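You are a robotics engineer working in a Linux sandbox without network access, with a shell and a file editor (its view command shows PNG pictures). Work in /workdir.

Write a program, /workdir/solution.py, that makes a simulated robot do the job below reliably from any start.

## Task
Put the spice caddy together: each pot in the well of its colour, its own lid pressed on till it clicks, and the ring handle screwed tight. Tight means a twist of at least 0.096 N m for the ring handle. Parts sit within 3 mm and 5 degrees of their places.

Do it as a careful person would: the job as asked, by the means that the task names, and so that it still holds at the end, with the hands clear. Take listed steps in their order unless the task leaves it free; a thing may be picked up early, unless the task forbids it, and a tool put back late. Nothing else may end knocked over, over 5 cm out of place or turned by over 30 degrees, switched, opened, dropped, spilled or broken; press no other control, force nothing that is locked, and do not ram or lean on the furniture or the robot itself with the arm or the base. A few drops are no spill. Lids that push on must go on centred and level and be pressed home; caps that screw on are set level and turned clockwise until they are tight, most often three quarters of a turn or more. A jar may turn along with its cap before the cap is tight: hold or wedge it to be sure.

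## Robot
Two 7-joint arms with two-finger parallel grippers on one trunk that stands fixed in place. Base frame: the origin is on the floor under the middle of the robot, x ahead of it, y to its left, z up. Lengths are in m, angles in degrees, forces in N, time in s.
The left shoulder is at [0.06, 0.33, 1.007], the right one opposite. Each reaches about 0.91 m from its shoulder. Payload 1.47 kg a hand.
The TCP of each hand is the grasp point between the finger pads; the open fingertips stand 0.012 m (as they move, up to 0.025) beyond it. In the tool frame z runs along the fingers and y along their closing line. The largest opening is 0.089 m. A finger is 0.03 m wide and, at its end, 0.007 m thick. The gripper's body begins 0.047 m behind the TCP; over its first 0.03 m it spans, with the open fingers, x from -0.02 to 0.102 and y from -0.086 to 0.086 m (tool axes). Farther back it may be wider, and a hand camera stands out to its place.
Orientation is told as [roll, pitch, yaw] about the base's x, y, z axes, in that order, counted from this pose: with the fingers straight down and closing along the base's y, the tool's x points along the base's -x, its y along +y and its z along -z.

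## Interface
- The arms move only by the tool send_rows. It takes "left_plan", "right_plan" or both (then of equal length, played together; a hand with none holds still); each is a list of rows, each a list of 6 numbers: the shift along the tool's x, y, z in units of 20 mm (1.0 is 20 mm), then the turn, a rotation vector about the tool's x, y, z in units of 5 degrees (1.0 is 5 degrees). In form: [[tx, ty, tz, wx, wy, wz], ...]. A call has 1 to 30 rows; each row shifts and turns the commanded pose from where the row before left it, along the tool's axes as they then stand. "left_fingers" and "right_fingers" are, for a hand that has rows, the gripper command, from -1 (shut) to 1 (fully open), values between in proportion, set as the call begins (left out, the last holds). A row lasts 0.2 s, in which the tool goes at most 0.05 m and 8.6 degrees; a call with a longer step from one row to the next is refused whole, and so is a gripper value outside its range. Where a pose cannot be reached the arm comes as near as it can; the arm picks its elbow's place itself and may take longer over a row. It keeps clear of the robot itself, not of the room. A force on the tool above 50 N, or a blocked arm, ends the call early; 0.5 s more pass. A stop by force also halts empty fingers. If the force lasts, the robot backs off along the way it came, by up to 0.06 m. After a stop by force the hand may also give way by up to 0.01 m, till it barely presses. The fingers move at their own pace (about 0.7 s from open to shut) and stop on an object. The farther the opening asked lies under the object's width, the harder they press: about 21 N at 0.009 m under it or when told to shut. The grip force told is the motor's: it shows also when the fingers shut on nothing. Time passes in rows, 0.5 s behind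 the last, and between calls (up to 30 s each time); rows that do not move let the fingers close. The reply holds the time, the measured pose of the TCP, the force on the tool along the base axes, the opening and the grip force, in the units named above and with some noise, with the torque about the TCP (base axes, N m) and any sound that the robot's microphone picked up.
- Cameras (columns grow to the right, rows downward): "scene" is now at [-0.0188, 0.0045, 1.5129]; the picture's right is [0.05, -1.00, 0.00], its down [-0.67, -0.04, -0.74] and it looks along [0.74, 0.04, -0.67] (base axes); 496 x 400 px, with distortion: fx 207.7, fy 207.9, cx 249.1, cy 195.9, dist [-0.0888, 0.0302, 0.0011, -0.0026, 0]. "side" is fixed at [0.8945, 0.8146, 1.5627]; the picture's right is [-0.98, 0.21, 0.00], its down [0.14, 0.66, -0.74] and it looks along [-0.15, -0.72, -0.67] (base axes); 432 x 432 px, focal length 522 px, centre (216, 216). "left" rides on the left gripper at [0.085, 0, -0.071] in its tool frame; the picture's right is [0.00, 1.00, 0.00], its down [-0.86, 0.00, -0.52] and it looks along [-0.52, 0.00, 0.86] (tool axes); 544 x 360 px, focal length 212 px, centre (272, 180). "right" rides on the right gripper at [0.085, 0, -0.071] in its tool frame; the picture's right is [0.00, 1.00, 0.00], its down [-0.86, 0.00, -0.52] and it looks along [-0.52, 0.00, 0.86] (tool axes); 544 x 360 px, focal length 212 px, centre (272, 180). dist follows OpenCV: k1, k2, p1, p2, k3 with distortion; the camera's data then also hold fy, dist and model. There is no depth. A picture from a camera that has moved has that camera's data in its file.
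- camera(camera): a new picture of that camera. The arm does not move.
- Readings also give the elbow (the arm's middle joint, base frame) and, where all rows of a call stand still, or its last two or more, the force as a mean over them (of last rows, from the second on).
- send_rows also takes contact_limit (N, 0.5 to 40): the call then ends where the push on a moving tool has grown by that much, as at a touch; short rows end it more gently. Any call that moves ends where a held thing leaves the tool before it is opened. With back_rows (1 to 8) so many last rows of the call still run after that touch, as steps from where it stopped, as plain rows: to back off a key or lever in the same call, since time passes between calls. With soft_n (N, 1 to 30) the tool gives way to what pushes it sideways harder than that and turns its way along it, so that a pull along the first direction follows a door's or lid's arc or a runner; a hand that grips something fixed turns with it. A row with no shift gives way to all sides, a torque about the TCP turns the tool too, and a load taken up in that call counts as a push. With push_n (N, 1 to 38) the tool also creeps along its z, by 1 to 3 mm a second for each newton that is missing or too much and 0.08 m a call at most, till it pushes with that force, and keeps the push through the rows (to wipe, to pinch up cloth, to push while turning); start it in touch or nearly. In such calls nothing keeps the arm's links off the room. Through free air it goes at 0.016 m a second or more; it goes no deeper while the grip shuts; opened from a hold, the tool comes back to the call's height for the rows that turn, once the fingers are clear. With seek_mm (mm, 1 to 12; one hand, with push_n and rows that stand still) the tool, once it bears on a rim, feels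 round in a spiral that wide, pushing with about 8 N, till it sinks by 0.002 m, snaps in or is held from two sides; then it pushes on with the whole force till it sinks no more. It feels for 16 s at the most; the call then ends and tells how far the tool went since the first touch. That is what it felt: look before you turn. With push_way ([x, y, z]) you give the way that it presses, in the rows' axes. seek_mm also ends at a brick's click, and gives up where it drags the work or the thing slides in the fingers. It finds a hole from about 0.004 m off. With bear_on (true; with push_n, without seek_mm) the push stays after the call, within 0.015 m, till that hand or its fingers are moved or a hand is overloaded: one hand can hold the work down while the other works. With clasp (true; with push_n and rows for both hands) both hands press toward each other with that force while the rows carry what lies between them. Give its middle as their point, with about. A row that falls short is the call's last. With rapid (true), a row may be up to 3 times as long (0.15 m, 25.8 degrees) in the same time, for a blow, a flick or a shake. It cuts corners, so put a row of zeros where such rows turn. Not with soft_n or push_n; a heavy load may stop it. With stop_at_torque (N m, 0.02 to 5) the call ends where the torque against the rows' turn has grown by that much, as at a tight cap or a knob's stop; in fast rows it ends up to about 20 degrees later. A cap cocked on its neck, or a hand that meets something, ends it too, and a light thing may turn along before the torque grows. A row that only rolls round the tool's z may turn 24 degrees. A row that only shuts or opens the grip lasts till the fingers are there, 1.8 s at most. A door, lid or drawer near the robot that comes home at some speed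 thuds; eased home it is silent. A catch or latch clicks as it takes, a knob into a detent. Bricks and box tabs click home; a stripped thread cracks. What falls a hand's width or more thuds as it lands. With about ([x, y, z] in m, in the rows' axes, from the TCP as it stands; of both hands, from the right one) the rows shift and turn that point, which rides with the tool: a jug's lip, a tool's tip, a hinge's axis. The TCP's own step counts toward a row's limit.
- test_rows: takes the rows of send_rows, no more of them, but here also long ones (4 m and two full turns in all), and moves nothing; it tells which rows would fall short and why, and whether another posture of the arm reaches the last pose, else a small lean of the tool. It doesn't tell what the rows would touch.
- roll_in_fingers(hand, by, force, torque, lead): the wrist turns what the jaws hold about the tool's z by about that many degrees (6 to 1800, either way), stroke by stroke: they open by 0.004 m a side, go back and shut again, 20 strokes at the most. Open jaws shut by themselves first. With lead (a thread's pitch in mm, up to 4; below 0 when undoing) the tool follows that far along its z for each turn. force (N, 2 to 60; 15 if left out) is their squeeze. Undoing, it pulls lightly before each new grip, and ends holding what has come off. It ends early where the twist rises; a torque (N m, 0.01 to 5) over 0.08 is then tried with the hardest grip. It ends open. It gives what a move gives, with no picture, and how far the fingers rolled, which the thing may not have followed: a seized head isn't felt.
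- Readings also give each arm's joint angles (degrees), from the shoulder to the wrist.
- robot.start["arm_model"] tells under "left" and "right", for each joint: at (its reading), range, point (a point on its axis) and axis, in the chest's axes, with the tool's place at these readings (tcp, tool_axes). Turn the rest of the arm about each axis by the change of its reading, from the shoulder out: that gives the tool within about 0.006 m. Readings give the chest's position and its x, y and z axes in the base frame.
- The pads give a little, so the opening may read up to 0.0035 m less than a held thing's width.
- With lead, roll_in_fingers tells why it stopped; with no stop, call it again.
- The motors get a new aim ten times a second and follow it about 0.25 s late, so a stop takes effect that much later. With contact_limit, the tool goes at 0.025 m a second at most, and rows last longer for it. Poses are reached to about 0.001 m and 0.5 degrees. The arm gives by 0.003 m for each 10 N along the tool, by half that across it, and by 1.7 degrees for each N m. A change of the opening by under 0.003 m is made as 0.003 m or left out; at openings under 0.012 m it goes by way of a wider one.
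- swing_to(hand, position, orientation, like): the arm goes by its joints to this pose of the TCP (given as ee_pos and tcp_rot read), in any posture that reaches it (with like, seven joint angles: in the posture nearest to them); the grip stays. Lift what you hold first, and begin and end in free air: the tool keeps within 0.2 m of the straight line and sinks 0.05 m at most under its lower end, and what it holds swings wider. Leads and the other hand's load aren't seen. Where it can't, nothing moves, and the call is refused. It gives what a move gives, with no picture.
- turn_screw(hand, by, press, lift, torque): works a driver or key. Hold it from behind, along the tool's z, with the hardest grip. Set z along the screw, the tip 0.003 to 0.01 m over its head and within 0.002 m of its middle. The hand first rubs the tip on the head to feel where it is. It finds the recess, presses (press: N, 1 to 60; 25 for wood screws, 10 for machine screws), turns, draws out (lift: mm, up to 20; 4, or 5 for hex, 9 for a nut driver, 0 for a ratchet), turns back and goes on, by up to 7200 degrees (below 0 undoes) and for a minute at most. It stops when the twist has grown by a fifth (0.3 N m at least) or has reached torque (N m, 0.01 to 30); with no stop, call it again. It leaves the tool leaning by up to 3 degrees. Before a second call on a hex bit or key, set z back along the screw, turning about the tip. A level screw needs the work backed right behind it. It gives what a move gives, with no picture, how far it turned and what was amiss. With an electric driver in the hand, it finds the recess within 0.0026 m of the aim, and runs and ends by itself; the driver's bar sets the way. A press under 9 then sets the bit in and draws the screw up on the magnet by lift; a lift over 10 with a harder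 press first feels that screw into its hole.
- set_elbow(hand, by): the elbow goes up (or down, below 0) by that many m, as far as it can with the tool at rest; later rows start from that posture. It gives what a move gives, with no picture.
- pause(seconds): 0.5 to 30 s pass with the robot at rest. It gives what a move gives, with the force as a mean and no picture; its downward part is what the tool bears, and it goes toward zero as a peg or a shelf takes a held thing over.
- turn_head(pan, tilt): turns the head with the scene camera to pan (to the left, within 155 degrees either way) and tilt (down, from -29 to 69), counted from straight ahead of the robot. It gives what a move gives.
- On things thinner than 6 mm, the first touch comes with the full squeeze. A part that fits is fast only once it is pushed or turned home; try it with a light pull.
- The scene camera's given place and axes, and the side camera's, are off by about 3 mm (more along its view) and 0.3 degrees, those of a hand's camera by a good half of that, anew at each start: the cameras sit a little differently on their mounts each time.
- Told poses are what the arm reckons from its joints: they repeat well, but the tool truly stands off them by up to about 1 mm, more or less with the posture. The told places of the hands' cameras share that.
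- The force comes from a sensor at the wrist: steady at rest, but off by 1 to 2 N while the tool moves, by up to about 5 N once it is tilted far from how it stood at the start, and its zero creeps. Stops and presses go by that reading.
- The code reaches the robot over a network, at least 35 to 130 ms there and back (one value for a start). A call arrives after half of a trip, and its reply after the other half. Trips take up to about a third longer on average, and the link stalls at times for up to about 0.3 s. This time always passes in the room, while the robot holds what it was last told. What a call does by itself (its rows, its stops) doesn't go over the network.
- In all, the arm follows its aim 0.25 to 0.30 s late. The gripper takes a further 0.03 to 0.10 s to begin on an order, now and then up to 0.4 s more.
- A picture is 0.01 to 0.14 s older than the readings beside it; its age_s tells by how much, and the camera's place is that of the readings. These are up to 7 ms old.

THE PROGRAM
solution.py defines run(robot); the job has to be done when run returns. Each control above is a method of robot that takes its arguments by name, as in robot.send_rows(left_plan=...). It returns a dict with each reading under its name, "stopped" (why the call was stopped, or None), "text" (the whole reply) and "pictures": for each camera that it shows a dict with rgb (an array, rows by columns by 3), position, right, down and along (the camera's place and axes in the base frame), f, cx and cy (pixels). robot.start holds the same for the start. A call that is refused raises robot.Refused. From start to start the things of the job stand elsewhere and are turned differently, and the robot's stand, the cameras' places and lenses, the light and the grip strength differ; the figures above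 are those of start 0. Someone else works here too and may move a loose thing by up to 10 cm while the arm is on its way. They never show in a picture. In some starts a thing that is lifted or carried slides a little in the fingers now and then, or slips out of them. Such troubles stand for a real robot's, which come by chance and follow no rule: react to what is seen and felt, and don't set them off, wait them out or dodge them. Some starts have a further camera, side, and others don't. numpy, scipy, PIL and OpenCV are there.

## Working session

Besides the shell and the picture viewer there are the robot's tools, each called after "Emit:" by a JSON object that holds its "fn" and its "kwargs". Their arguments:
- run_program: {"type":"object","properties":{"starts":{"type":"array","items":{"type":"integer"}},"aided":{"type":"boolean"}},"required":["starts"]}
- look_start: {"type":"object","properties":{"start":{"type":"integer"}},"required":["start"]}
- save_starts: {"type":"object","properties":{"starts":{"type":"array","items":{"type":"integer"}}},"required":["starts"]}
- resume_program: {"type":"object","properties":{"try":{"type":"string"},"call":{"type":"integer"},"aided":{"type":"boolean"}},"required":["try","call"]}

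Start 0 reads:
clock: 0.0
left_ee_pos: [0.4659, 0.2056, 0.9937]
left_tcp_rot: [0.2, -0.2, -0.1]
left_wrist_force: [0.0, 0.0, 0.0]
left_moment: [0.0, 0.0, 0.0]
left_opening: 0.0887
left_finger_force: 0.1
left_joint angles: [80.9, -19.1, -57.4, 122.3, -17.4, 69.1, -148.7]
left_elbow: [0.0931, 0.405, 1.2929]
right_ee_pos: [0.4589, -0.658, 1.07]
right_tcp_rot: [-0.1, 0.0, 0.1]
right_wrist_force: [0.0, 0.0, 0.0]
right_moment: [0.0, 0.0, 0.0]
right_opening: 0.0887
right_finger_force: 0.0
right_joint angles: [-28.6, 7.6, -11.8, 91.0, 1.5, 81.5, 139.4]
right_elbow: [0.1339, -0.3819, 1.291]
chest position: [-0.0001, 0.0001, 1.0072]
chest axes: [[1.0, 0.0, 0.0], [0.0, 1.0, 0.0], [0.0, 0.0, 1.0]]
head pan, tilt: [3.1, 42.3]
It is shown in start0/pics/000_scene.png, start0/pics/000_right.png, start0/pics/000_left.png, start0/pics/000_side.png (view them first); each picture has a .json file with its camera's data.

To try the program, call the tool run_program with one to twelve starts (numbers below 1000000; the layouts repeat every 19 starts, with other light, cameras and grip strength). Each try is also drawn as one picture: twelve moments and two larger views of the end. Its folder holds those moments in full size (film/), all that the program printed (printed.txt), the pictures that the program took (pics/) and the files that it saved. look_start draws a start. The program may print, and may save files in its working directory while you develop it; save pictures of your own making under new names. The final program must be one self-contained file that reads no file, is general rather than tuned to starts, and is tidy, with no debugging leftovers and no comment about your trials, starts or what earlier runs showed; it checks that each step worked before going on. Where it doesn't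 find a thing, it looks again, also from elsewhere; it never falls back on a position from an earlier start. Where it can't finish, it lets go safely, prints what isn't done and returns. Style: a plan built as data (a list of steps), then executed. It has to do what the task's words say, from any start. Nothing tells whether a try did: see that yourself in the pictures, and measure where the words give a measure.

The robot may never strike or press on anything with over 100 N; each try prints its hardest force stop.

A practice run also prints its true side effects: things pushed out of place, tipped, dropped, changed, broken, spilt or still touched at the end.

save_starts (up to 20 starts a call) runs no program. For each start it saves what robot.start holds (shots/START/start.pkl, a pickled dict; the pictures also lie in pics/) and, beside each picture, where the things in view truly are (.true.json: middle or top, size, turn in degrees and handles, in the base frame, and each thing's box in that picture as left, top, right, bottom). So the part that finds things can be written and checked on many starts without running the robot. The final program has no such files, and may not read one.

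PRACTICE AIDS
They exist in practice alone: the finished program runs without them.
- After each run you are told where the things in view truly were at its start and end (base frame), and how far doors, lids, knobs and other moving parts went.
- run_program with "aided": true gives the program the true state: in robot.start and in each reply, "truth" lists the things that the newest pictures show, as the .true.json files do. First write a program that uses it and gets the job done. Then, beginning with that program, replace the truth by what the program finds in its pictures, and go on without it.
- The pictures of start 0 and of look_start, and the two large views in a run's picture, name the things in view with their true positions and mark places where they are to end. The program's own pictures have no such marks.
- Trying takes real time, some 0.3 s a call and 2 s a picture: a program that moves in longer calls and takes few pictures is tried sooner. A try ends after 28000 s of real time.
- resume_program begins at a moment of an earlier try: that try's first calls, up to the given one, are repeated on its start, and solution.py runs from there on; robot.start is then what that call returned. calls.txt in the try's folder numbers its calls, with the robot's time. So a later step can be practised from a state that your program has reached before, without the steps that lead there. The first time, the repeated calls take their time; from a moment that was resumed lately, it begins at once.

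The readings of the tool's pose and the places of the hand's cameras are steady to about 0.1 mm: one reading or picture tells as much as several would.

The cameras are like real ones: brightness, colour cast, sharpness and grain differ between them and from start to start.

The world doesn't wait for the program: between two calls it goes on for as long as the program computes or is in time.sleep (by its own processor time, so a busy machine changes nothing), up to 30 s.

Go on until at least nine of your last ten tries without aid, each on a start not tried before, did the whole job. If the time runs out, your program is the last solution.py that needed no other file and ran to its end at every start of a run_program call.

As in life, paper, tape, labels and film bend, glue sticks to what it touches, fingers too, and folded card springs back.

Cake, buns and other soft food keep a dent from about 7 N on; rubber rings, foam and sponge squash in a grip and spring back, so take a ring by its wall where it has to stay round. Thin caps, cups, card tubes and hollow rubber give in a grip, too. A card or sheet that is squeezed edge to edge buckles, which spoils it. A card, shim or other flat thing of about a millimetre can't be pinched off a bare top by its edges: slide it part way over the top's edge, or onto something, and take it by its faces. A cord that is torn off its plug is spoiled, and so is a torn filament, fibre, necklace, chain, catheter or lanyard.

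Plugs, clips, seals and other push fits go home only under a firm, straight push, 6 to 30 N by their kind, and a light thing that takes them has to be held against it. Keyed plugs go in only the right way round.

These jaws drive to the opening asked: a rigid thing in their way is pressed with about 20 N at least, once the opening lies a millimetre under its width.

```bash
cd /workdir; ls -laR . | head -50; cat start0/pics/*.json; nproc; free -g; python3 -c "import numpy, scipy, cv2, PIL, sys; print(sys.version, numpy.__version__, scipy.__version__, cv2.__version__, PIL.__version__)"
```

```text
.:
total 16
drwxr-xr-x  4 agent agent 4096 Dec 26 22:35 .
drwxr-xr-x 22 root  root  4096 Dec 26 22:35 ..
drwxr-xr-x  2 agent agent 4096 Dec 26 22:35 pics
drwxr-xr-x  3 agent agent 4096 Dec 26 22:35 start0

./pics:
total 8
drwxr-xr-x 2 agent agent 4096 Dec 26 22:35 .
drwxr-xr-x 4 agent agent 4096 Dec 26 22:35 ..

./start0:
total 12
drwxr-xr-x 3 agent agent 4096 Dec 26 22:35 .
drwxr-xr-x 4 agent agent 4096 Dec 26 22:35 ..
drwxr-xr-x 2 agent agent 4096 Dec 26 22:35 pics

./start0/pics:
total 1140
drwxr-xr-x 2 agent agent   4096 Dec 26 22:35 .
drwxr-xr-x 3 agent agent   4096 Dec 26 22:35 ..
-rw-r--r-- 1 agent agent    195 Jan  1  1970 000_left.json
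-rw-r--r-- 1 agent agent 278082 Jan  1  1970 000_left.png
-rw-r--r-- 1 agent agent    196 Jan  1  1970 000_right.json
-rw-r--r-- 1 agent agent 263530 Jan  1  1970 000_right.png
-rw-r--r-- 1 agent agent    278 Jan  1  1970 000_scene.json
-rw-r--r-- 1 agent agent 277101 Jan  1  1970 000_scene.png
-rw-r--r-- 1 agent agent    197 Jan  1  1970 000_side.json
-rw-r--r-- 1 agent agent 318211 Jan  1  1970 000_side.png
{"position": [0.3803, 0.2051, 1.0642], "right": [0.0009, 1.0, 0.0032], "down": [0.8539, -0.0024, 0.5206], "along": [0.5206, 0.0023, -0.8539], "f": 212.1, "cx": 272.0, "cy": 180.0, "age_s": 0.046}{"position": [0.3734, -0.6583, 1.1403], "right": [-0.0015, 1.0, -0.0012], "down": [0.8553, 0.0019, 0.518], "along": [0.518, -0.0001, -0.8553], "f": 212.1, "cx": 272.0, "cy": 180.0, "age_s": 0.039}{"position": [-0.0188, 0.0045, 1.5129], "right": [0.0536, -0.9986, 0.0], "down": [-0.6722, -0.0361, -0.7395], "along": [0.7384, 0.0396, -0.6732], "f": 207.7, "cx": 249.1, "cy": 195.9, "fy": 207.9, "dist": [-0.0888, 0.0302, 0.0011, -0.0026, 0], "model": "radial", "age_s": 0.034}{"position": [0.8945, 0.8146, 1.5627], "right": [-0.9782, 0.2076, 0.0], "down": [0.1398, 0.6587, -0.7393], "along": [-0.1535, -0.7232, -0.6734], "f": 522.3, "cx": 216.0, "cy": 216.0, "age_s": 0.03}2
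               total        used        free      shared  buff/cache   available
Mem:               3           0           3           0           0           3
Swap:              0           0           0
3.13.15 (main, Aug  5 2026, 12:25:43) [GCC 15.3.0] 2.3.5 1.16.1 4.12.0 12.3.0
```

View /workdir/start0/pics/000_scene.png

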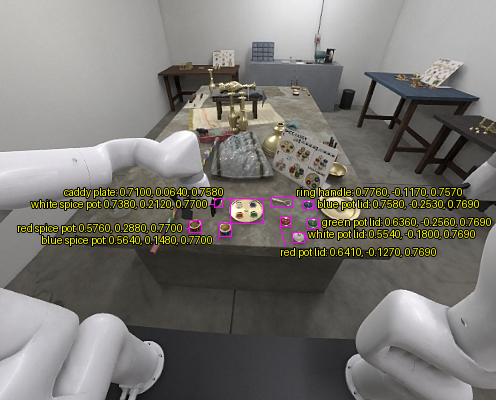

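View /workdir/start0/pics/000_right.png

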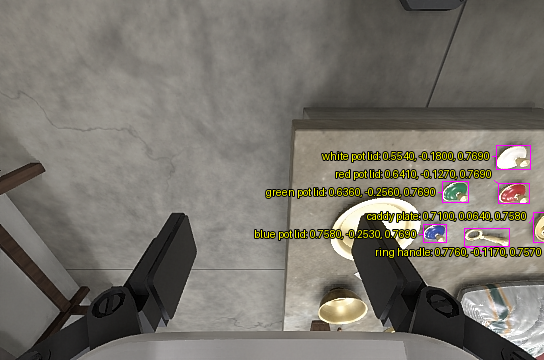

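View /workdir/start0/pics/000_left.png

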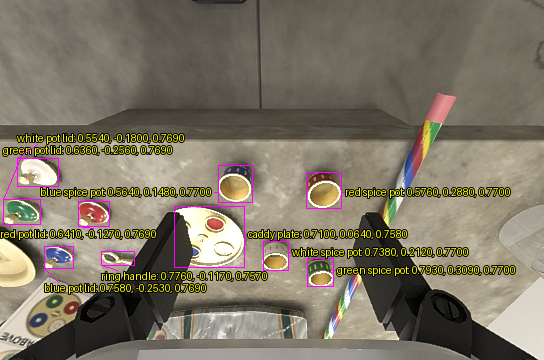

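View /workdir/start0/pics/000_side.png

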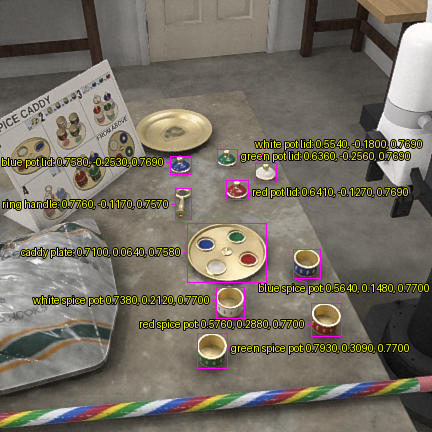

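Emit:
{"fn": "save_starts", "kwargs": {"starts": [0,1,2,3,4,5,6,7,8,9,10,11,12,13,14,15,16,17,18]}}

```text
shots/0: start.pkl, pics/000_scene.true.json, pics/000_right.true.json, pics/000_left.true.json, pics/000_side.true.json
shots/1: start.pkl, pics/000_scene.true.json, pics/000_right.true.json, pics/000_left.true.json, pics/000_side.true.json
shots/2: start.pkl, pics/000_scene.true.json, pics/000_right.true.json, pics/000_left.true.json, pics/000_side.true.json
shots/3: start.pkl, pics/000_scene.true.json, pics/000_right.true.json, pics/000_left.true.json, pics/000_side.true.json
shots/4: start.pkl, pics/000_scene.true.json, pics/000_right.true.json, pics/000_left.true.json, pics/000_side.true.json
shots/5: start.pkl, pics/000_scene.true.json, pics/000_right.true.json, pics/000_left.true.json, pics/000_side.true.json
shots/6: start.pkl, pics/000_scene.true.json, pics/000_right.true.json, pics/000_left.true.json, pics/000_side.true.json
shots/7: start.pkl, pics/000_scene.true.json, pics/000_right.true.json, pics/000_left.true.json, pics/000_side.true.json
shots/8: start.pkl, pics/000_scene.true.json, pics/000_right.true.json, pics/000_left.true.json, pics/000_side.true.json
shots/9: start.pkl, pics/000_scene.true.json, pics/000_right.true.json, pics/000_left.true.json, pics/000_side.true.json
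shots/10: start.pkl, pics/000_scene.true.json, pics/000_right.true.json, pics/000_left.true.json, pics/000_side.true.json
shots/11: start.pkl, pics/000_scene.true.json, pics/000_right.true.json, pics/000_left.true.json, pics/000_side.true.json
shots/12: start.pkl, pics/000_scene.true.json, pics/000_right.true.json, pics/000_left.true.json, pics/000_side.true.json
shots/13: start.pkl, pics/000_scene.true.json, pics/000_right.true.json, pics/000_left.true.json, pics/000_side.true.json
shots/14: start.pkl, pics/000_scene.true.json, pics/000_right.true.json, pics/000_left.true.json, pics/000_side.true.json
shots/15: start.pkl, pics/000_scene.true.json, pics/000_right.true.json, pics/000_left.true.json, pics/000_side.true.json
shots/16: start.pkl, pics/000_scene.true.json, pics/000_right.true.json, pics/000_left.true.json, pics/000_side.true.json
shots/17: start.pkl, pics/000_scene.true.json, pics/000_right.true.json, pics/000_left.true.json, pics/000_side.true.json
shots/18: start.pkl, pics/000_scene.true.json, pics/000_right.true.json, pics/000_left.true.json, pics/000_side.true.json
```

```bash
cd /workdir; ls shots/0 shots/0/pics; cat shots/0/pics/000_side.true.json; echo; python3 -c "
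import pickle, numpy as np
d=pickle.load(open('shots/0/start.pkl','rb'))
for k,v in d.items():
    if k=='pictures':
        for c,p in v.items(): print(c,{a:(b if a!='rgb' else b.shape) for a,b in p.items()})
    else: print(k,':',v)
"
```

```text
shots/0:
pics
start.pkl

shots/0/pics:
000_left.json
000_left.png
000_left.true.json
000_right.json
000_right.png
000_right.true.json
000_scene.json
000_scene.png
000_scene.true.json
000_side.json
000_side.png
000_side.true.json
{"time_s": 0.0, "things": [{"name": "caddy plate", "centre": [0.71, 0.064, 0.758], "size": [0.168, 0.168, 0.017], "yaw": -83.0, "tilt": 0, "foot_top_z": [0.75, 0.767], "box": [187, 223, 266, 282]}, {"name": "red spice pot", "centre": [0.576, 0.288, 0.77], "size": [0.051, 0.051, 0.04], "yaw": -85.0, "tilt": 0, "foot_top_z": [0.75, 0.79], "box": [311, 303, 341, 336]}, {"name": "green spice pot", "centre": [0.793, 0.309, 0.77], "size": [0.051, 0.051, 0.04], "yaw": -62.0, "tilt": 0, "foot_top_z": [0.75, 0.79], "box": [197, 333, 227, 368]}, {"name": "blue spice pot", "centre": [0.564, 0.148, 0.77], "size": [0.051, 0.051, 0.04], "yaw": -72.0, "tilt": 0, "foot_top_z": [0.75, 0.79], "box": [293, 249, 320, 278]}, {"name": "white spice pot", "centre": [0.738, 0.212, 0.77], "size": [0.051, 0.051, 0.04], "yaw": -97.0, "tilt": 0, "foot_top_z": [0.75, 0.79], "box": [216, 287, 244, 318]}, {"name": "ring handle", "centre": [0.776, -0.117, 0.757], "size": [0.039, 0.023, 0.104], "yaw": -13.0, "tilt": 95, "foot_top_z": [0.741, 0.773], "box": [175, 188, 191, 219]}, {"name": "red pot lid", "centre": [0.641, -0.127, 0.769], "size": [0.052, 0.052, 0.038], "yaw": -167.0, "tilt": 0, "foot_top_z": [0.75, 0.788], "box": [226, 180, 248, 199]}, {"name": "green pot lid", "centre": [0.636, -0.256, 0.769], "size": [0.052, 0.052, 0.038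], "yaw": 168.0, "tilt": 0, "foot_top_z": [0.75, 0.788], "box": [217, 149, 237, 167]}, {"name": "blue pot lid", "centre": [0.758, -0.253, 0.769], "size": [0.052, 0.052, 0.038], "yaw": 139.0, "tilt": 0, "foot_top_z": [0.75, 0.788], "box": [170, 156, 191, 174]}, {"name": "white pot lid", "centre": [0.554, -0.18, 0.769], "size": [0.052, 0.052, 0.038], "yaw": -80.0, "tilt": 0, "foot_top_z": [0.75, 0.788], "box": [255, 163, 276, 181]}]}
stopped : None
text : clock: 0.0
left_ee_pos: [0.4659, 0.2056, 0.9937]
left_tcp_rot: [0.2, -0.2, -0.1]
left_wrist_force: [0.0, 0.0, 0.0]
left_moment: [0.0, 0.0, 0.0]
left_opening: 0.0887
left_finger_force: 0.1
left_joint angles: [80.9, -19.1, -57.4, 122.3, -17.4, 69.1, -148.7]
left_elbow: [0.0931, 0.405, 1.2929]
right_ee_pos: [0.4589, -0.658, 1.07]
right_tcp_rot: [-0.1, 0.0, 0.1]
right_wrist_force: [0.0, 0.0, 0.0]
right_moment: [0.0, 0.0, 0.0]
right_opening: 0.0887
right_finger_force: 0.0
right_joint angles: [-28.6, 7.6, -11.8, 91.0, 1.5, 81.5, 139.4]
right_elbow: [0.1339, -0.3819, 1.291]
chest position: [-0.0001, 0.0001, 1.0072]
chest axes: [[1.0, 0.0, 0.0], [0.0, 1.0, 0.0], [0.0, 0.0, 1.0]]
head pan, tilt: [3.1, 42.3]
clock : 0.0
left_ee_pos : [0.4659, 0.2056, 0.9937]
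left_tcp_rot : [0.2, -0.2, -0.1]
left_wrist_force : [0.0, 0.0, 0.0]
left_moment : [0.0, 0.0, 0.0]
left_opening : 0.0887
left_finger_force : 0.1
left_joint angles : [80.9, -19.1, -57.4, 122.3, -17.4, 69.1, -148.7]
left_elbow : [0.0931, 0.405, 1.2929]
right_ee_pos : [0.4589, -0.658, 1.07]
right_tcp_rot : [-0.1, 0.0, 0.1]
right_wrist_force : [0.0, 0.0, 0.0]
right_moment : [0.0, 0.0, 0.0]
right_opening : 0.0887
right_finger_force : 0.0
right_joint angles : [-28.6, 7.6, -11.8, 91.0, 1.5, 81.5, 139.4]
right_elbow : [0.1339, -0.3819, 1.291]
chest position : [-0.0001, 0.0001, 1.0072]
chest axes : [[1.0, 0.0, 0.0], [0.0, 1.0, 0.0], [0.0, 0.0, 1.0]]
head pan, tilt : [3.1, 42.3]
scene {'position': array([-0.0188,  0.0045,  1.5129]), 'right': array([ 0.0536, -0.9986,  0.    ]), 'down': array([-0.6722, -0.0361, -0.7395]), 'along': array([ 0.7384,  0.0396, -0.6732]), 'f': 207.7, 'cx': 249.1, 'cy': 195.9, 'fy': 207.9, 'dist': array([-0.0888,  0.0302,  0.0011, -0.0026,  0.    ]), 'model': 'radial', 'age_s': 0.034, 'rgb': (400, 496, 3)}
right {'position': array([ 0.3734, -0.6583,  1.1403]), 'right': array([-0.0015,  1.    , -0.0012]), 'down': array([0.8553, 0.0019, 0.518 ]), 'along': array([ 5.180e-01, -1.000e-04, -8.553e-01]), 'f': 212.1, 'cx': 272.0, 'cy': 180.0, 'age_s': 0.039, 'rgb': (360, 544, 3)}
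left {'position': array([0.3803, 0.2051, 1.0642]), 'right': array([9.0e-04, 1.0e+00, 3.2e-03]), 'down': array([ 0.8539, -0.0024,  0.5206]), 'along': array([ 0.5206,  0.0023, -0.8539]), 'f': 212.1, 'cx': 272.0, 'cy': 180.0, 'age_s': 0.046, 'rgb': (360, 544, 3)}
side {'position': array([0.8945, 0.8146, 1.5627]), 'right': array([-0.9782,  0.2076,  0.    ]), 'down': array([ 0.1398,  0.6587, -0.7393]), 'along': array([-0.1535, -0.7232, -0.6734]), 'f': 522.3, 'cx': 216.0, 'cy': 216.0, 'age_s': 0.03, 'rgb': (432, 432, 3)}
arm_model : {'left': {'at': [80.95, -19.08, -57.36, 122.32, -17.38, 69.1, -148.65], 'range': [[-175.0, 175.0], [-116.0, 118.0], [-175.0, 175.0], [-3.0, 181.0], [-175.0, 175.0], [-95.0, 178.0], [-175.0, 175.0]], 'point': [[0.06, 0.33, 0.0], [0.06, 0.33, 0.0], [0.0449, 0.4246, 0.2769], [0.0928, 0.4051, 0.2862], [0.4005, 0.2445, 0.2334], [0.4005, 0.2445, 0.2334], [0.4657, 0.2051, 0.1364]], 'axis': [[0.0, 0.0, -1.0], [0.9875, 0.1574, 0.0], [0.0514, -0.3229, -0.9451], [0.4074, 0.8708, -0.2753], [-0.7981, 0.486, 0.3562], [0.5214, 0.8533, 0.0041], [-0.0026, -0.0032, 1.0]], 'slides': [False, False, False, False, False, False, False], 'tcp': [0.466, 0.2056, -0.0134], 'tool_axes': [[-1.0, 0.0014, -0.0026], [0.0014, 1.0, 0.0032], [0.0026, 0.0032, -1.0]]}, 'right': {'at': [-28.63, 7.59, -11.76, 91.05, 1.5, 81.49, 139.41], 'range': [[-175.0, 175.0], [-116.0, 118.0], [-175.0, 175.0], [-3.0, 181.0], [-175.0, 175.0], [-95.0, 178.0], [-175.0, 175.0]], 'point': [[0.06, -0.33, 0.0], [0.06, -0.33, 0.0], [0.094, -0.3485, 0.2904], [0.1336, -0.3824, 0.2836], [0.4011, -0.6083, 0.3098], [0.4011, -0.6083, 0.3098], [0.4589, -0.6577, 0.2128]], 'axis': [[0.0, 0.0, 1.0], [0.4791, 0.8777, 0.0], [0.116, -0.0633, 0.9912], [0.6464, 0.7625, -0.0269], [0.7519, -0.6426, -0.1474], [0.6496, 0.7603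, -0.001], [-0.0002, -0.0011, -1.0]], 'slides': [False, False, False, False, False, False, False], 'tcp': [0.4589, -0.6579, 0.063], 'tool_axes': [[-1.0, -0.0013, 0.0002], [-0.0013, 1.0, -0.0011], [-0.0002, -0.0011, -1.0]]}}
```

```bash
cd /workdir; mkdir -p dev; cat > dev/summ.py <<'E'
import pickle, json, glob, numpy as np
for s in range(19):
    d=pickle.load(open(f'shots/{s}/start.pkl','rb'))
    th={}
    for f in glob.glob(f'shots/{s}/pics/*.true.json'):
        for t in json.load(open(f))['things']: th[t['name']]=t
    print('==',s,list(d['pictures']),d['left_ee_pos'],d['left_tcp_rot'],d['right_ee_pos'],d['right_tcp_rot'],d['head pan, tilt'],d['chest position'])
    for n,t in sorted(th.items()): print('   ',n,t['centre'],t['size'],t['yaw'],t['tilt'],t['foot_top_z'], {k:v for k,v in t.items() if k not in('name','centre','size','yaw','tilt','foot_top_z','box')} or '')
E
python3 dev/summ.py
```

```text
== 0 ['scene', 'right', 'left', 'side'] [0.4659, 0.2056, 0.9937] [0.2, -0.2, -0.1] [0.4589, -0.658, 1.07] [-0.1, 0.0, 0.1] [3.1, 42.3] [-0.0001, 0.0001, 1.0072]
    blue pot lid [0.758, -0.253, 0.769] [0.052, 0.052, 0.038] 139.0 0 [0.75, 0.788] 
    blue spice pot [0.564, 0.148, 0.77] [0.051, 0.051, 0.04] -72.0 0 [0.75, 0.79] 
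    caddy plate [0.71, 0.064, 0.758] [0.168, 0.168, 0.017] -83.0 0 [0.75, 0.767] 
    green pot lid [0.636, -0.256, 0.769] [0.052, 0.052, 0.038] 168.0 0 [0.75, 0.788] 
    green spice pot [0.793, 0.309, 0.77] [0.051, 0.051, 0.04] -62.0 0 [0.75, 0.79] 
    red pot lid [0.641, -0.127, 0.769] [0.052, 0.052, 0.038] -167.0 0 [0.75, 0.788] 
    red spice pot [0.576, 0.288, 0.77] [0.051, 0.051, 0.04] -85.0 0 [0.75, 0.79] 
    ring handle [0.776, -0.117, 0.757] [0.039, 0.023, 0.104] -13.0 95 [0.741, 0.773] 
    white pot lid [0.554, -0.18, 0.769] [0.052, 0.052, 0.038] -80.0 0 [0.75, 0.788] 
    white spice pot [0.738, 0.212, 0.77] [0.051, 0.051, 0.04] -97.0 0 [0.75, 0.79] 
== 1 ['scene', 'right', 'left', 'side'] [0.4358, 0.1551, 1.0331] [0.0, 0.0, 0.0] [0.574, -0.3352, 0.993] [0.1, -0.1, -0.1] [-2.8, 48.3] [0.0001, 0.0, 1.007]
    blue pot lid [0.64, -0.298, 0.769] [0.052, 0.052, 0.038] -98.0 0 [0.75, 0.788] 
    blue spice pot [0.584, 0.078, 0.77] [0.051, 0.051, 0.04] -102.0 0 [0.75, 0.79] 
    caddy plate [0.68, -0.059, 0.758] [0.168, 0.168, 0.017] -89.0 0 [0.75, 0.767] 
    green pot lid [0.768, -0.347, 0.769] [0.052, 0.052, 0.038] 118.0 0 [0.75, 0.788] 
    green spice pot [0.786, 0.222, 0.77] [0.051, 0.051, 0.04] -67.0 0 [0.75, 0.79] 
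    plain brass plate [0.75, -0.51, 0.76] [0.21, 0.2, 0.021] 0.0 0 [0.75, 0.771] 
    red pot lid [0.577, -0.208, 0.769] [0.052, 0.052, 0.038] -78.0 0 [0.75, 0.788] 
    red spice pot [0.606, 0.225, 0.77] [0.051, 0.051, 0.04] -68.0 0 [0.75, 0.79] 
    ring handle [0.743, -0.228, 0.757] [0.039, 0.023, 0.104] -139.0 95 [0.741, 0.773] 
    white pot lid [0.558, -0.323, 0.769] [0.052, 0.052, 0.038] 89.0 0 [0.75, 0.788] 
    white spice pot [0.67, 0.126, 0.77] [0.051, 0.051, 0.04] -73.0 0 [0.75, 0.79] 
== 2 ['scene', 'right', 'left', 'side'] [0.437, 0.1527, 1.0083] [0.0, 0.0, 0.0] [0.3492, -0.6069, 1.0102] [0.1, 0.0, 0.0] [-3.5, 39.6] [0.0, -0.0, 1.0069]
    blue pot lid [0.669, -0.265, 0.769] [0.052, 0.052, 0.038] 64.0 0 [0.75, 0.788] 
    blue spice pot [0.556, 0.143, 0.77] [0.051, 0.051, 0.04] -82.0 0 [0.75, 0.79] 
    caddy plate [0.699, -0.016, 0.758] [0.168, 0.168, 0.017] -103.0 0 [0.75, 0.767] 
    green pot lid [0.566, -0.206, 0.769] [0.052, 0.052, 0.038] 52.0 0 [0.75, 0.788] 
    green spice pot [0.695, 0.243, 0.77] [0.051, 0.051, 0.04] -103.0 0 [0.75, 0.79] 
    red pot lid [0.678, -0.168, 0.769] [0.052, 0.052, 0.038] 141.0 0 [0.75, 0.788] 
    red spice pot [0.607, 0.26, 0.77] [0.051, 0.051, 0.04] -65.0 0 [0.75, 0.79] 
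    ring handle [0.783, -0.199, 0.757] [0.039, 0.023, 0.104] -15.0 95 [0.741, 0.773] 
    white pot lid [0.571, -0.293, 0.769] [0.052, 0.052, 0.038] 96.0 0 [0.75, 0.788] 
    white spice pot [0.631, 0.166, 0.77] [0.051, 0.051, 0.04] -102.0 0 [0.75, 0.79] 
== 3 ['scene', 'right', 'left', 'side'] [0.4181, 0.1983, 1.0249] [0.0, 0.1, 0.0] [0.4312, -0.1685, 1.0079] [0.0, 0.0, 0.1] [4.5, 47.4] [0.0, 0.0001, 1.0069]
    blue pot lid [0.759, -0.241, 0.769] [0.052, 0.052, 0.038] 111.0 0 [0.75, 0.788] 
    blue spice pot [0.566, 0.089, 0.77] [0.051, 0.051, 0.04] -60.0 0 [0.75, 0.79] 
    caddy plate [0.707, 0.072, 0.758] [0.168, 0.168, 0.017] -90.0 0 [0.75, 0.767] 
    green pot lid [0.57, -0.134, 0.769] [0.052, 0.052, 0.038] -67.0 0 [0.75, 0.788] 
    green spice pot [0.783, 0.273, 0.77] [0.051, 0.051, 0.04] -71.0 0 [0.75, 0.79] 
    red pot lid [0.661, -0.113, 0.769] [0.052, 0.052, 0.038] 138.0 0 [0.75, 0.788] 
    red spice pot [0.56, 0.287, 0.77] [0.051, 0.051, 0.04] -76.0 0 [0.75, 0.79] 
    ring handle [0.769, -0.13, 0.757] [0.039, 0.023, 0.104] -167.0 95 [0.741, 0.773] 
    white pot lid [0.623, -0.247, 0.769] [0.052, 0.052, 0.038] 152.0 0 [0.75, 0.788] 
    white spice pot [0.678, 0.206, 0.77] [0.051, 0.051, 0.04] -108.0 0 [0.75, 0.79] 
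== 4 ['scene', 'right', 'left', 'side'] [0.4277, 0.177, 1.0246] [0.0, 0.0, 0.0] [0.5665, -0.2532, 0.9864] [0.0, 0.0, 0.0] [-4.0, 40.8] [-0.0002, 0.0, 1.007]
    blue pot lid [0.621, -0.247, 0.769] [0.052, 0.052, 0.038] 43.0 0 [0.75, 0.788] 
    blue spice pot [0.555, 0.136, 0.77] [0.051, 0.051, 0.04] -108.0 0 [0.75, 0.79] 
    caddy plate [0.706, 0.059, 0.758] [0.168, 0.168, 0.017] -101.0 0 [0.75, 0.767] 
    green pot lid [0.541, -0.21, 0.769] [0.052, 0.052, 0.038] 92.0 0 [0.75, 0.788] 
    green spice pot [0.823, 0.274, 0.77] [0.051, 0.051, 0.04] -86.0 0 [0.75, 0.79] 
    plain brass plate [0.75, -0.41, 0.76] [0.21, 0.2, 0.021] 0.0 0 [0.75, 0.771] 
    red pot lid [0.632, -0.133, 0.769] [0.052, 0.052, 0.038] -127.0 0 [0.75, 0.788] 
    red spice pot [0.553, 0.301, 0.77] [0.051, 0.051, 0.04] -76.0 0 [0.75, 0.79] 
    ring handle [0.75, -0.147, 0.757] [0.039, 0.023, 0.104] 54.0 95 [0.741, 0.773] 
    white pot lid [0.705, -0.258, 0.769] [0.052, 0.052, 0.038] 84.0 0 [0.75, 0.788] 
    white spice pot [0.744, 0.231, 0.77] [0.051, 0.051, 0.04] -85.0 0 [0.75, 0.79] 
== 5 ['scene', 'right', 'left', 'side'] [0.4696, 0.2556, 0.9854] [0.0, -0.1, 0.0] [0.4329, -0.163, 1.0499] [0.0, -0.1, 0.1] [-6.2, 43.2] [0.0, 0.0001, 1.0071]
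    blue pot lid [0.745, -0.236, 0.769] [0.052, 0.052, 0.038] -24.0 0 [0.75, 0.788] 
    blue spice pot [0.561, 0.181, 0.77] [0.051, 0.051, 0.04] -87.0 0 [0.75, 0.79] 
    caddy plate [0.715, 0.031, 0.758] [0.168, 0.168, 0.017] -100.0 0 [0.75, 0.767] 
    green pot lid [0.661, -0.107, 0.769] [0.052, 0.052, 0.038] 1.0 0 [0.75, 0.788] 
    green spice pot [0.738, 0.308, 0.77] [0.051, 0.051, 0.04] -105.0 0 [0.75, 0.79] 
    red pot lid [0.736, -0.156, 0.769] [0.052, 0.052, 0.038] -95.0 0 [0.75, 0.788] 
    red spice pot [0.611, 0.296, 0.77] [0.051, 0.051, 0.04] -84.0 0 [0.75, 0.79] 
    ring handle [0.533, -0.255, 0.757] [0.039, 0.023, 0.104] -180.0 95 [0.741, 0.773] 
    white pot lid [0.642, -0.253, 0.769] [0.052, 0.052, 0.038] 72.0 0 [0.75, 0.788] 
    white spice pot [0.671, 0.211, 0.77] [0.051, 0.051, 0.04] -62.0 0 [0.75, 0.79] 
== 6 ['scene', 'right', 'left', 'side'] [0.4197, 0.1949, 1.0465] [0.0, 0.1, 0.0] [0.4232, -0.1887, 1.0067] [-0.1, -0.1, 0.0] [4.5, 39.4] [0.0001, 0.0, 1.0068]
    blue pot lid [0.758, -0.207, 0.769] [0.052, 0.052, 0.038] 123.0 0 [0.75, 0.788] 
    blue spice pot [0.605, 0.204, 0.77] [0.051, 0.051, 0.04] -90.0 0 [0.75, 0.79] 
    caddy plate [0.673, 0.04, 0.758] [0.168, 0.168, 0.017] -107.0 0 [0.75, 0.767] 
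    green pot lid [0.564, -0.157, 0.769] [0.052, 0.052, 0.038] -94.0 0 [0.75, 0.788] 
    green spice pot [0.775, 0.268, 0.77] [0.051, 0.051, 0.04] -113.0 0 [0.75, 0.79] 
    red pot lid [0.661, -0.146, 0.769] [0.052, 0.052, 0.038] -145.0 0 [0.75, 0.788] 
    red spice pot [0.626, 0.273, 0.77] [0.051, 0.051, 0.04] -95.0 0 [0.75, 0.79] 
    ring handle [0.698, -0.248, 0.757] [0.039, 0.023, 0.104] 92.0 95 [0.741, 0.773] 
    white pot lid [0.568, -0.269, 0.769] [0.052, 0.052, 0.038] 177.0 0 [0.75, 0.788] 
    white spice pot [0.709, 0.193, 0.77] [0.051, 0.051, 0.04] -87.0 0 [0.75, 0.79] 
== 7 ['scene', 'right', 'left', 'side'] [0.4136, 0.2082, 1.064] [0.1, 0.1, 0.1] [0.4563, -0.6607, 1.0558] [0.0, 0.0, 0.0] [-6.6, 55.4] [-0.0001, -0.0003, 1.007]
    blue pot lid [0.787, -0.256, 0.769] [0.052, 0.052, 0.038] -114.0 0 [0.75, 0.788] 
    blue spice pot [0.61, 0.208, 0.77] [0.051, 0.051, 0.04] -60.0 0 [0.75, 0.79] 
    caddy plate [0.668, 0.045, 0.758] [0.168, 0.168, 0.017] -102.0 0 [0.75, 0.767] 
    green pot lid [0.569, -0.125, 0.769] [0.052, 0.052, 0.038] -99.0 0 [0.75, 0.788] 
    green spice pot [0.765, 0.298, 0.77] [0.051, 0.051, 0.04] -78.0 0 [0.75, 0.79] 
    red pot lid [0.66, -0.11, 0.769] [0.052, 0.052, 0.038] 177.0 0 [0.75, 0.788] 
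    red spice pot [0.631, 0.299, 0.77] [0.051, 0.051, 0.04] -91.0 0 [0.75, 0.79] 
    ring handle [0.773, -0.126, 0.757] [0.039, 0.023, 0.104] -111.0 95 [0.741, 0.773] 
    white pot lid [0.652, -0.235, 0.769] [0.052, 0.052, 0.038] 174.0 0 [0.75, 0.788] 
    white spice pot [0.755, 0.212, 0.77] [0.051, 0.051, 0.04] -89.0 0 [0.75, 0.79] 
== 8 ['scene', 'right', 'left', 'side'] [0.4225, 0.1901, 1.0834] [-0.1, 0.0, 0.0] [0.4315, -0.1675, 1.0655] [0.0, -0.1, 0.0] [-0.4, 47.4] [0.0, -0.0001, 1.007]
    blue pot lid [0.644, -0.254, 0.769] [0.052, 0.052, 0.038] -18.0 0 [0.75, 0.788] 
    blue spice pot [0.589, 0.253, 0.77] [0.051, 0.051, 0.04] -98.0 0 [0.75, 0.79] 
    caddy plate [0.688, 0.057, 0.758] [0.168, 0.168, 0.017] -94.0 0 [0.75, 0.767] 
    green pot lid [0.747, -0.251, 0.769] [0.052, 0.052, 0.038] -104.0 0 [0.75, 0.788] 
    green spice pot [0.814, 0.311, 0.77] [0.051, 0.051, 0.04] -118.0 0 [0.75, 0.79] 
    red pot lid [0.557, -0.117, 0.769] [0.052, 0.052, 0.038] 170.0 0 [0.75, 0.788] 
    red spice pot [0.613, 0.33, 0.77] [0.051, 0.051, 0.04] -73.0 0 [0.75, 0.79] 
    ring handle [0.74, -0.132, 0.757] [0.039, 0.023, 0.104] -157.0 95 [0.741, 0.773] 
    white pot lid [0.56, -0.249, 0.769] [0.052, 0.052, 0.038] 49.0 0 [0.75, 0.788] 
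    white spice pot [0.7, 0.2, 0.77] [0.051, 0.051, 0.04] -89.0 0 [0.75, 0.79] 
== 9 ['scene', 'right', 'left', 'side'] [0.4412, 0.1397, 0.9886] [-0.1, 0.0, 0.0] [0.3298, -0.6259, 1.0313] [0.0, 0.0, -0.1] [-4.4, 48.0] [0.0001, 0.0001, 1.0069]
    blue pot lid [0.727, -0.228, 0.769] [0.052, 0.052, 0.038] 42.0 0 [0.75, 0.788] 
    blue spice pot [0.572, 0.132, 0.77] [0.051, 0.051, 0.04] -82.0 0 [0.75, 0.79] 
    caddy plate [0.718, -0.065, 0.758] [0.168, 0.168, 0.017] -89.0 0 [0.75, 0.767] 
    green pot lid [0.537, -0.212, 0.769] [0.052, 0.052, 0.038] -55.0 0 [0.75, 0.788] 
    green spice pot [0.754, 0.178, 0.77] [0.051, 0.051, 0.04] -106.0 0 [0.75, 0.79] 
    red pot lid [0.645, -0.256, 0.769] [0.052, 0.052, 0.038] -98.0 0 [0.75, 0.788] 
    red spice pot [0.622, 0.216, 0.77] [0.051, 0.051, 0.04] -68.0 0 [0.75, 0.79] 
    ring handle [0.748, -0.333, 0.757] [0.039, 0.023, 0.104] -151.0 95 [0.741, 0.773] 
    white pot lid [0.568, -0.34, 0.769] [0.052, 0.052, 0.038] 125.0 0 [0.75, 0.788] 
    white spice pot [0.823, 0.079, 0.77] [0.051, 0.051, 0.04] -80.0 0 [0.75, 0.79] 
== 10 ['scene', 'right', 'left', 'side'] [0.334, 0.6215, 1.0196] [0.0, 0.0, -0.1] [0.4293, -0.1728, 1.0596] [0.0, -0.1, 0.0] [2.9, 49.0] [-0.0, 0.0, 1.0071]
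    blue pot lid [0.635, -0.24, 0.769] [0.052, 0.052, 0.038] 74.0 0 [0.75, 0.788] 
    blue spice pot [0.59, 0.104, 0.77] [0.051, 0.051, 0.04] -83.0 0 [0.75, 0.79] 
    caddy plate [0.756, 0.058, 0.758] [0.168, 0.168, 0.017] -81.0 0 [0.75, 0.767] 
    green pot lid [0.723, -0.196, 0.769] [0.052, 0.052, 0.038] -6.0 0 [0.75, 0.788] 
    green spice pot [0.65, 0.307, 0.77] [0.051, 0.051, 0.04] -88.0 0 [0.75, 0.79] 
    red pot lid [0.619, -0.107, 0.769] [0.052, 0.052, 0.038] -107.0 0 [0.75, 0.788] 
    red spice pot [0.569, 0.288, 0.77] [0.051, 0.051, 0.04] -112.0 0 [0.75, 0.79] 
    ring handle [0.743, -0.092, 0.757] [0.039, 0.023, 0.104] 170.0 95 [0.741, 0.773] 
    water jug [0.65, 0.7, 0.855] [0.175, 0.119, 0.21] -160.0 0 [0.75, 0.96] {'handles': [[0.574, 0.672, 0.884]]}
    white pot lid [0.542, -0.261, 0.769] [0.052, 0.052, 0.038] -86.0 0 [0.75, 0.788] 
    white spice pot [0.734, 0.204, 0.77] [0.051, 0.051, 0.04] -66.0 0 [0.75, 0.79] 
== 11 ['scene', 'right', 'left', 'side'] [0.3311, 0.6241, 1.0165] [-0.1, 0.1, 0.0] [0.4633, -0.6522, 0.9981] [0.0, 0.0, 0.0] [9.2, 50.7] [0.0001, -0.0001, 1.0068]
    blue pot lid [0.708, -0.108, 0.769] [0.052, 0.052, 0.038] 179.0 0 [0.75, 0.788] 
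    blue spice pot [0.609, 0.172, 0.77] [0.051, 0.051, 0.04] -91.0 0 [0.75, 0.79] 
    caddy plate [0.723, 0.041, 0.758] [0.168, 0.168, 0.017] -88.0 0 [0.75, 0.767] 
    green pot lid [0.571, -0.162, 0.769] [0.052, 0.052, 0.038] -53.0 0 [0.75, 0.788] 
    green spice pot [0.696, 0.326, 0.77] [0.051, 0.051, 0.04] -59.0 0 [0.75, 0.79] 
    plain brass plate [0.75, -0.41, 0.76] [0.21, 0.2, 0.021] 0.0 0 [0.75, 0.771] 
    red pot lid [0.673, -0.203, 0.769] [0.052, 0.052, 0.038] -25.0 0 [0.75, 0.788] 
    red spice pot [0.606, 0.338, 0.77] [0.051, 0.051, 0.04] -88.0 0 [0.75, 0.79] 
    ring handle [0.786, -0.212, 0.757] [0.039, 0.023, 0.104] 105.0 95 [0.741, 0.773] 
    water jug [0.65, 0.7, 0.855] [0.175, 0.119, 0.21] -160.0 0 [0.75, 0.96] {'handles': [[0.574, 0.672, 0.884]]}
    white pot lid [0.595, -0.268, 0.769] [0.052, 0.052, 0.038] -177.0 0 [0.75, 0.788] 
    white spice pot [0.725, 0.229, 0.77] [0.051, 0.051, 0.04] -123.0 0 [0.75, 0.79] 
== 12 ['scene', 'right', 'left', 'side'] [0.4671, 0.6472, 0.9838] [0.0, 0.0, 0.0] [0.4075, -0.22, 1.0763] [-0.1, 0.1, -0.1] [-8.2, 43.5] [-0.0001, 0.0, 1.007]
    blue pot lid [0.746, -0.336, 0.769] [0.052, 0.052, 0.038] -97.0 0 [0.75, 0.788] 
    blue spice pot [0.583, 0.148, 0.77] [0.051, 0.051, 0.04] -88.0 0 [0.75, 0.79] 
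    caddy plate [0.683, -0.072, 0.758] [0.168, 0.168, 0.017] -65.0 0 [0.75, 0.767] 
    green pot lid [0.63, -0.332, 0.769] [0.052, 0.052, 0.038] 57.0 0 [0.75, 0.788] 
    green spice pot [0.715, 0.216, 0.77] [0.051, 0.051, 0.04] -89.0 0 [0.75, 0.79] 
    red pot lid [0.779, -0.25, 0.769] [0.052, 0.052, 0.038] 103.0 0 [0.75, 0.788] 
    red spice pot [0.6, 0.225, 0.77] [0.051, 0.051, 0.04] -88.0 0 [0.75, 0.79] 
    ring handle [0.656, -0.194, 0.762] [0.039, 0.023, 0.104] 154.0 89 [0.75, 0.775] 
    water jug [0.65, 0.6, 0.855] [0.175, 0.119, 0.21] -160.0 0 [0.75, 0.96] {'handles': [[0.574, 0.572, 0.884]]}
    white pot lid [0.545, -0.355, 0.769] [0.052, 0.052, 0.038] -174.0 0 [0.75, 0.788] 
    white spice pot [0.703, 0.131, 0.77] [0.051, 0.051, 0.04] -115.0 0 [0.75, 0.79] 
== 13 ['scene', 'right', 'left', 'side'] [0.4211, 0.1922, 1.046] [0.0, 0.0, 0.0] [0.4319, -0.1662, 1.0735] [0.0, -0.1, 0.0] [6.0, 48.5] [0.0001, 0.0, 1.007]
    blue pot lid [0.68, -0.124, 0.769] [0.052, 0.052, 0.038] 138.0 0 [0.75, 0.788] 
    blue spice pot [0.603, 0.196, 0.77] [0.051, 0.051, 0.04] -98.0 0 [0.75, 0.79] 
    caddy plate [0.666, 0.055, 0.758] [0.168, 0.168, 0.017] -99.0 0 [0.75, 0.767] 
    green pot lid [0.544, -0.256, 0.769] [0.052, 0.052, 0.038] -13.0 0 [0.75, 0.788] 
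    green spice pot [0.807, 0.224, 0.77] [0.051, 0.051, 0.04] -50.0 0 [0.75, 0.79] 
    red pot lid [0.583, -0.144, 0.769] [0.052, 0.052, 0.038] 5.0 0 [0.75, 0.788] 
    red spice pot [0.584, 0.289, 0.77] [0.051, 0.051, 0.04] -57.0 0 [0.75, 0.79] 
    ring handle [0.781, -0.137, 0.757] [0.039, 0.023, 0.104] 139.0 95 [0.741, 0.773] 
    white pot lid [0.661, -0.241, 0.769] [0.052, 0.052, 0.038] -41.0 0 [0.75, 0.788] 
    white spice pot [0.701, 0.231, 0.77] [0.051, 0.051, 0.04] -79.0 0 [0.75, 0.79] 
== 14 ['scene', 'right', 'left', 'side'] [0.4297, 0.257, 1.0276] [0.0, 0.0, 0.0] [0.3759, -0.112, 1.089] [0.0, 0.0, 0.0] [11.7, 48.9] [0.0002, -0.0, 1.0069]
    blue pot lid [0.666, -0.136, 0.769] [0.052, 0.052, 0.038] -160.0 0 [0.75, 0.788] 
    blue spice pot [0.571, 0.298, 0.77] [0.051, 0.051, 0.04] -63.0 0 [0.75, 0.79] 
    caddy plate [0.726, 0.154, 0.758] [0.168, 0.168, 0.017] -76.0 0 [0.75, 0.767] 
    green pot lid [0.617, -0.014, 0.769] [0.052, 0.052, 0.038] -97.0 0 [0.75, 0.788] 
    green spice pot [0.733, 0.413, 0.77] [0.051, 0.051, 0.04] -63.0 0 [0.75, 0.79] 
    red pot lid [0.796, -0.068, 0.769] [0.052, 0.052, 0.038] -83.0 0 [0.75, 0.788] 
    red spice pot [0.576, 0.406, 0.77] [0.051, 0.051, 0.04] -61.0 0 [0.75, 0.79] 
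    ring handle [0.553, -0.065, 0.757] [0.039, 0.023, 0.104] 100.0 95 [0.741, 0.773] 
    white pot lid [0.706, -0.015, 0.769] [0.052, 0.052, 0.038] -76.0 0 [0.75, 0.788] 
    white spice pot [0.693, 0.311, 0.77] [0.051, 0.051, 0.04] -64.0 0 [0.75, 0.79] 
== 15 ['scene', 'right', 'left', 'side'] [0.4359, 0.1543, 1.0085] [0.0, 0.0, 0.0] [0.4483, -0.2845, 1.0002] [0.0, 0.0, 0.0] [-10.9, 38.5] [0.0001, 0.0002, 1.007]
    blue pot lid [0.667, -0.337, 0.769] [0.052, 0.052, 0.038] -107.0 0 [0.75, 0.788] 
    blue spice pot [0.592, 0.108, 0.77] [0.051, 0.051, 0.04] -105.0 0 [0.75, 0.79] 
    caddy plate [0.685, -0.048, 0.758] [0.168, 0.168, 0.017] -80.0 0 [0.75, 0.767] 
    green pot lid [0.786, -0.305, 0.769] [0.052, 0.052, 0.038] -80.0 0 [0.75, 0.788] 
    green spice pot [0.74, 0.237, 0.77] [0.051, 0.051, 0.04] -123.0 0 [0.75, 0.79] 
    plain brass plate [0.75, -0.51, 0.76] [0.21, 0.2, 0.021] 0.0 0 [0.75, 0.771] 
    red pot lid [0.576, -0.251, 0.769] [0.052, 0.052, 0.038] 54.0 0 [0.75, 0.788] 
    red spice pot [0.573, 0.2, 0.77] [0.051, 0.051, 0.04] -83.0 0 [0.75, 0.79] 
    ring handle [0.743, -0.211, 0.757] [0.039, 0.023, 0.104] 73.0 95 [0.741, 0.773] 
    white pot lid [0.568, -0.356, 0.769] [0.052, 0.052, 0.038] -161.0 0 [0.75, 0.788] 
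    white spice pot [0.764, 0.14, 0.77] [0.051, 0.051, 0.04] -87.0 0 [0.75, 0.79] 
== 16 ['scene', 'right', 'left', 'side'] [0.3249, 0.6303, 1.0364] [0.0, 0.0, 0.0] [0.364, -0.1448, 1.081] [0.0, 0.1, 0.1] [12.9, 42.9] [-0.0001, -0.0001, 1.0071]
    blue pot lid [0.64, -0.153, 0.769] [0.052, 0.052, 0.038] 144.0 0 [0.75, 0.788] 
    blue spice pot [0.696, 0.328, 0.77] [0.051, 0.051, 0.04] -96.0 0 [0.75, 0.79] 
    caddy plate [0.703, 0.088, 0.758] [0.168, 0.168, 0.017] -76.0 0 [0.75, 0.767] 
    green pot lid [0.539, -0.061, 0.769] [0.052, 0.052, 0.038] 72.0 0 [0.75, 0.788] 
    green spice pot [0.823, 0.253, 0.77] [0.051, 0.051, 0.04] -82.0 0 [0.75, 0.79] 
    red pot lid [0.733, -0.093, 0.769] [0.052, 0.052, 0.038] -93.0 0 [0.75, 0.788] 
    red spice pot [0.571, 0.337, 0.77] [0.051, 0.051, 0.04] -94.0 0 [0.75, 0.79] 
    ring handle [0.745, -0.19, 0.757] [0.039, 0.023, 0.104] 146.0 95 [0.741, 0.773] 
    water jug [0.65, 0.75, 0.855] [0.175, 0.119, 0.21] -160.0 0 [0.75, 0.96] {'handles': [[0.574, 0.722, 0.884]]}
    white pot lid [0.551, -0.163, 0.769] [0.052, 0.052, 0.038] -126.0 0 [0.75, 0.788] 
    white spice pot [0.725, 0.245, 0.77] [0.051, 0.051, 0.04] -65.0 0 [0.75, 0.79] 
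== 17 ['scene', 'right', 'left', 'side'] [0.4865, 0.417, 0.995] [0.0, 0.0, 0.0] [0.4453, -0.1243, 1.0458] [-0.1, 0.0, 0.0] [14.0, 49.1] [0.0002, 0.0001, 1.0071]
    blue pot lid [0.646, -0.156, 0.769] [0.052, 0.052, 0.038] 40.0 0 [0.75, 0.788] 
    blue spice pot [0.618, 0.309, 0.77] [0.051, 0.051, 0.04] -95.0 0 [0.75, 0.79] 
    caddy plate [0.676, 0.168, 0.758] [0.168, 0.168, 0.017] -91.0 0 [0.75, 0.767] 
    green pot lid [0.573, -0.016, 0.769] [0.052, 0.052, 0.038] -176.0 0 [0.75, 0.788] 
    green spice pot [0.682, 0.41, 0.77] [0.051, 0.051, 0.04] -66.0 0 [0.75, 0.79] 
    red pot lid [0.645, -0.017, 0.769] [0.052, 0.052, 0.038] 89.0 0 [0.75, 0.788] 
    red spice pot [0.575, 0.386, 0.77] [0.051, 0.051, 0.04] -64.0 0 [0.75, 0.79] 
    ring handle [0.783, -0.034, 0.757] [0.039, 0.023, 0.104] 162.0 95 [0.741, 0.773] 
    white pot lid [0.552, -0.104, 0.769] [0.052, 0.052, 0.038] -4.0 0 [0.75, 0.788] 
    white spice pot [0.693, 0.316, 0.77] [0.051, 0.051, 0.04] -96.0 0 [0.75, 0.79] 
== 18 ['scene', 'right', 'left', 'side'] [0.4144, 0.207, 1.0728] [0.0, 0.1, 0.0] [0.4344, -0.1601, 1.0706] [0.0, -0.1, 0.0] [4.4, 47.5] [0.0, -0.0, 1.0071]
    blue pot lid [0.716, -0.196, 0.769] [0.052, 0.052, 0.038] 138.0 0 [0.75, 0.788] 
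    blue spice pot [0.589, 0.251, 0.77] [0.051, 0.051, 0.04] -108.0 0 [0.75, 0.79] 
    caddy plate [0.711, 0.081, 0.758] [0.168, 0.168, 0.017] -79.0 0 [0.75, 0.767] 
    green pot lid [0.592, -0.103, 0.769] [0.052, 0.052, 0.038] 88.0 0 [0.75, 0.788] 
    green spice pot [0.708, 0.373, 0.77] [0.051, 0.051, 0.04] -106.0 0 [0.75, 0.79] 
    red pot lid [0.684, -0.109, 0.769] [0.052, 0.052, 0.038] -98.0 0 [0.75, 0.788] 
    red spice pot [0.591, 0.342, 0.77] [0.051, 0.051, 0.04] -111.0 0 [0.75, 0.79] 
    ring handle [0.8, -0.095, 0.757] [0.039, 0.023, 0.104] -134.0 95 [0.741, 0.773] 
    white pot lid [0.563, -0.193, 0.769] [0.052, 0.052, 0.038] 115.0 0 [0.75, 0.788] 
    white spice pot [0.768, 0.29, 0.77] [0.051, 0.051, 0.04] -81.0 0 [0.75, 0.79] 
```

```bash
cd /workdir; cat > dev/mont.py <<'E'
import pickle, numpy as np, cv2
def load(s): return pickle.load(open(f'shots/{s}/start.pkl','rb'))
for k,rng in enumerate([range(0,6),range(6,12),range(12,19)]):
    ims=[]
    for s in rng:
        im=load(s)['pictures']['scene']['rgb'][:,:,::-1].copy()
        im=cv2.resize(im[60:300,90:410],None,fx=2,fy=2,interpolation=cv2.INTER_CUBIC)
        cv2.putText(im,str(s),(5,25),0,1,(0,255,255),2)
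        ims.append(im)
    while len(ims)%3: ims.append(np.zeros_like(ims[0]))
    cv2.imwrite(f'dev/m{k}.png',np.vstack([np.hstack(ims[i:i+3]) for i in range(0,len(ims),3)]))
d=load(0)
im=d['pictures']['side']['rgb'][:,:,::-1]
cv2.imwrite('dev/side0.png',cv2.resize(im,None,fx=3,fy=3,interpolation=cv2.INTER_CUBIC))
E
python3 dev/mont.py
```

```text
(no output)
```

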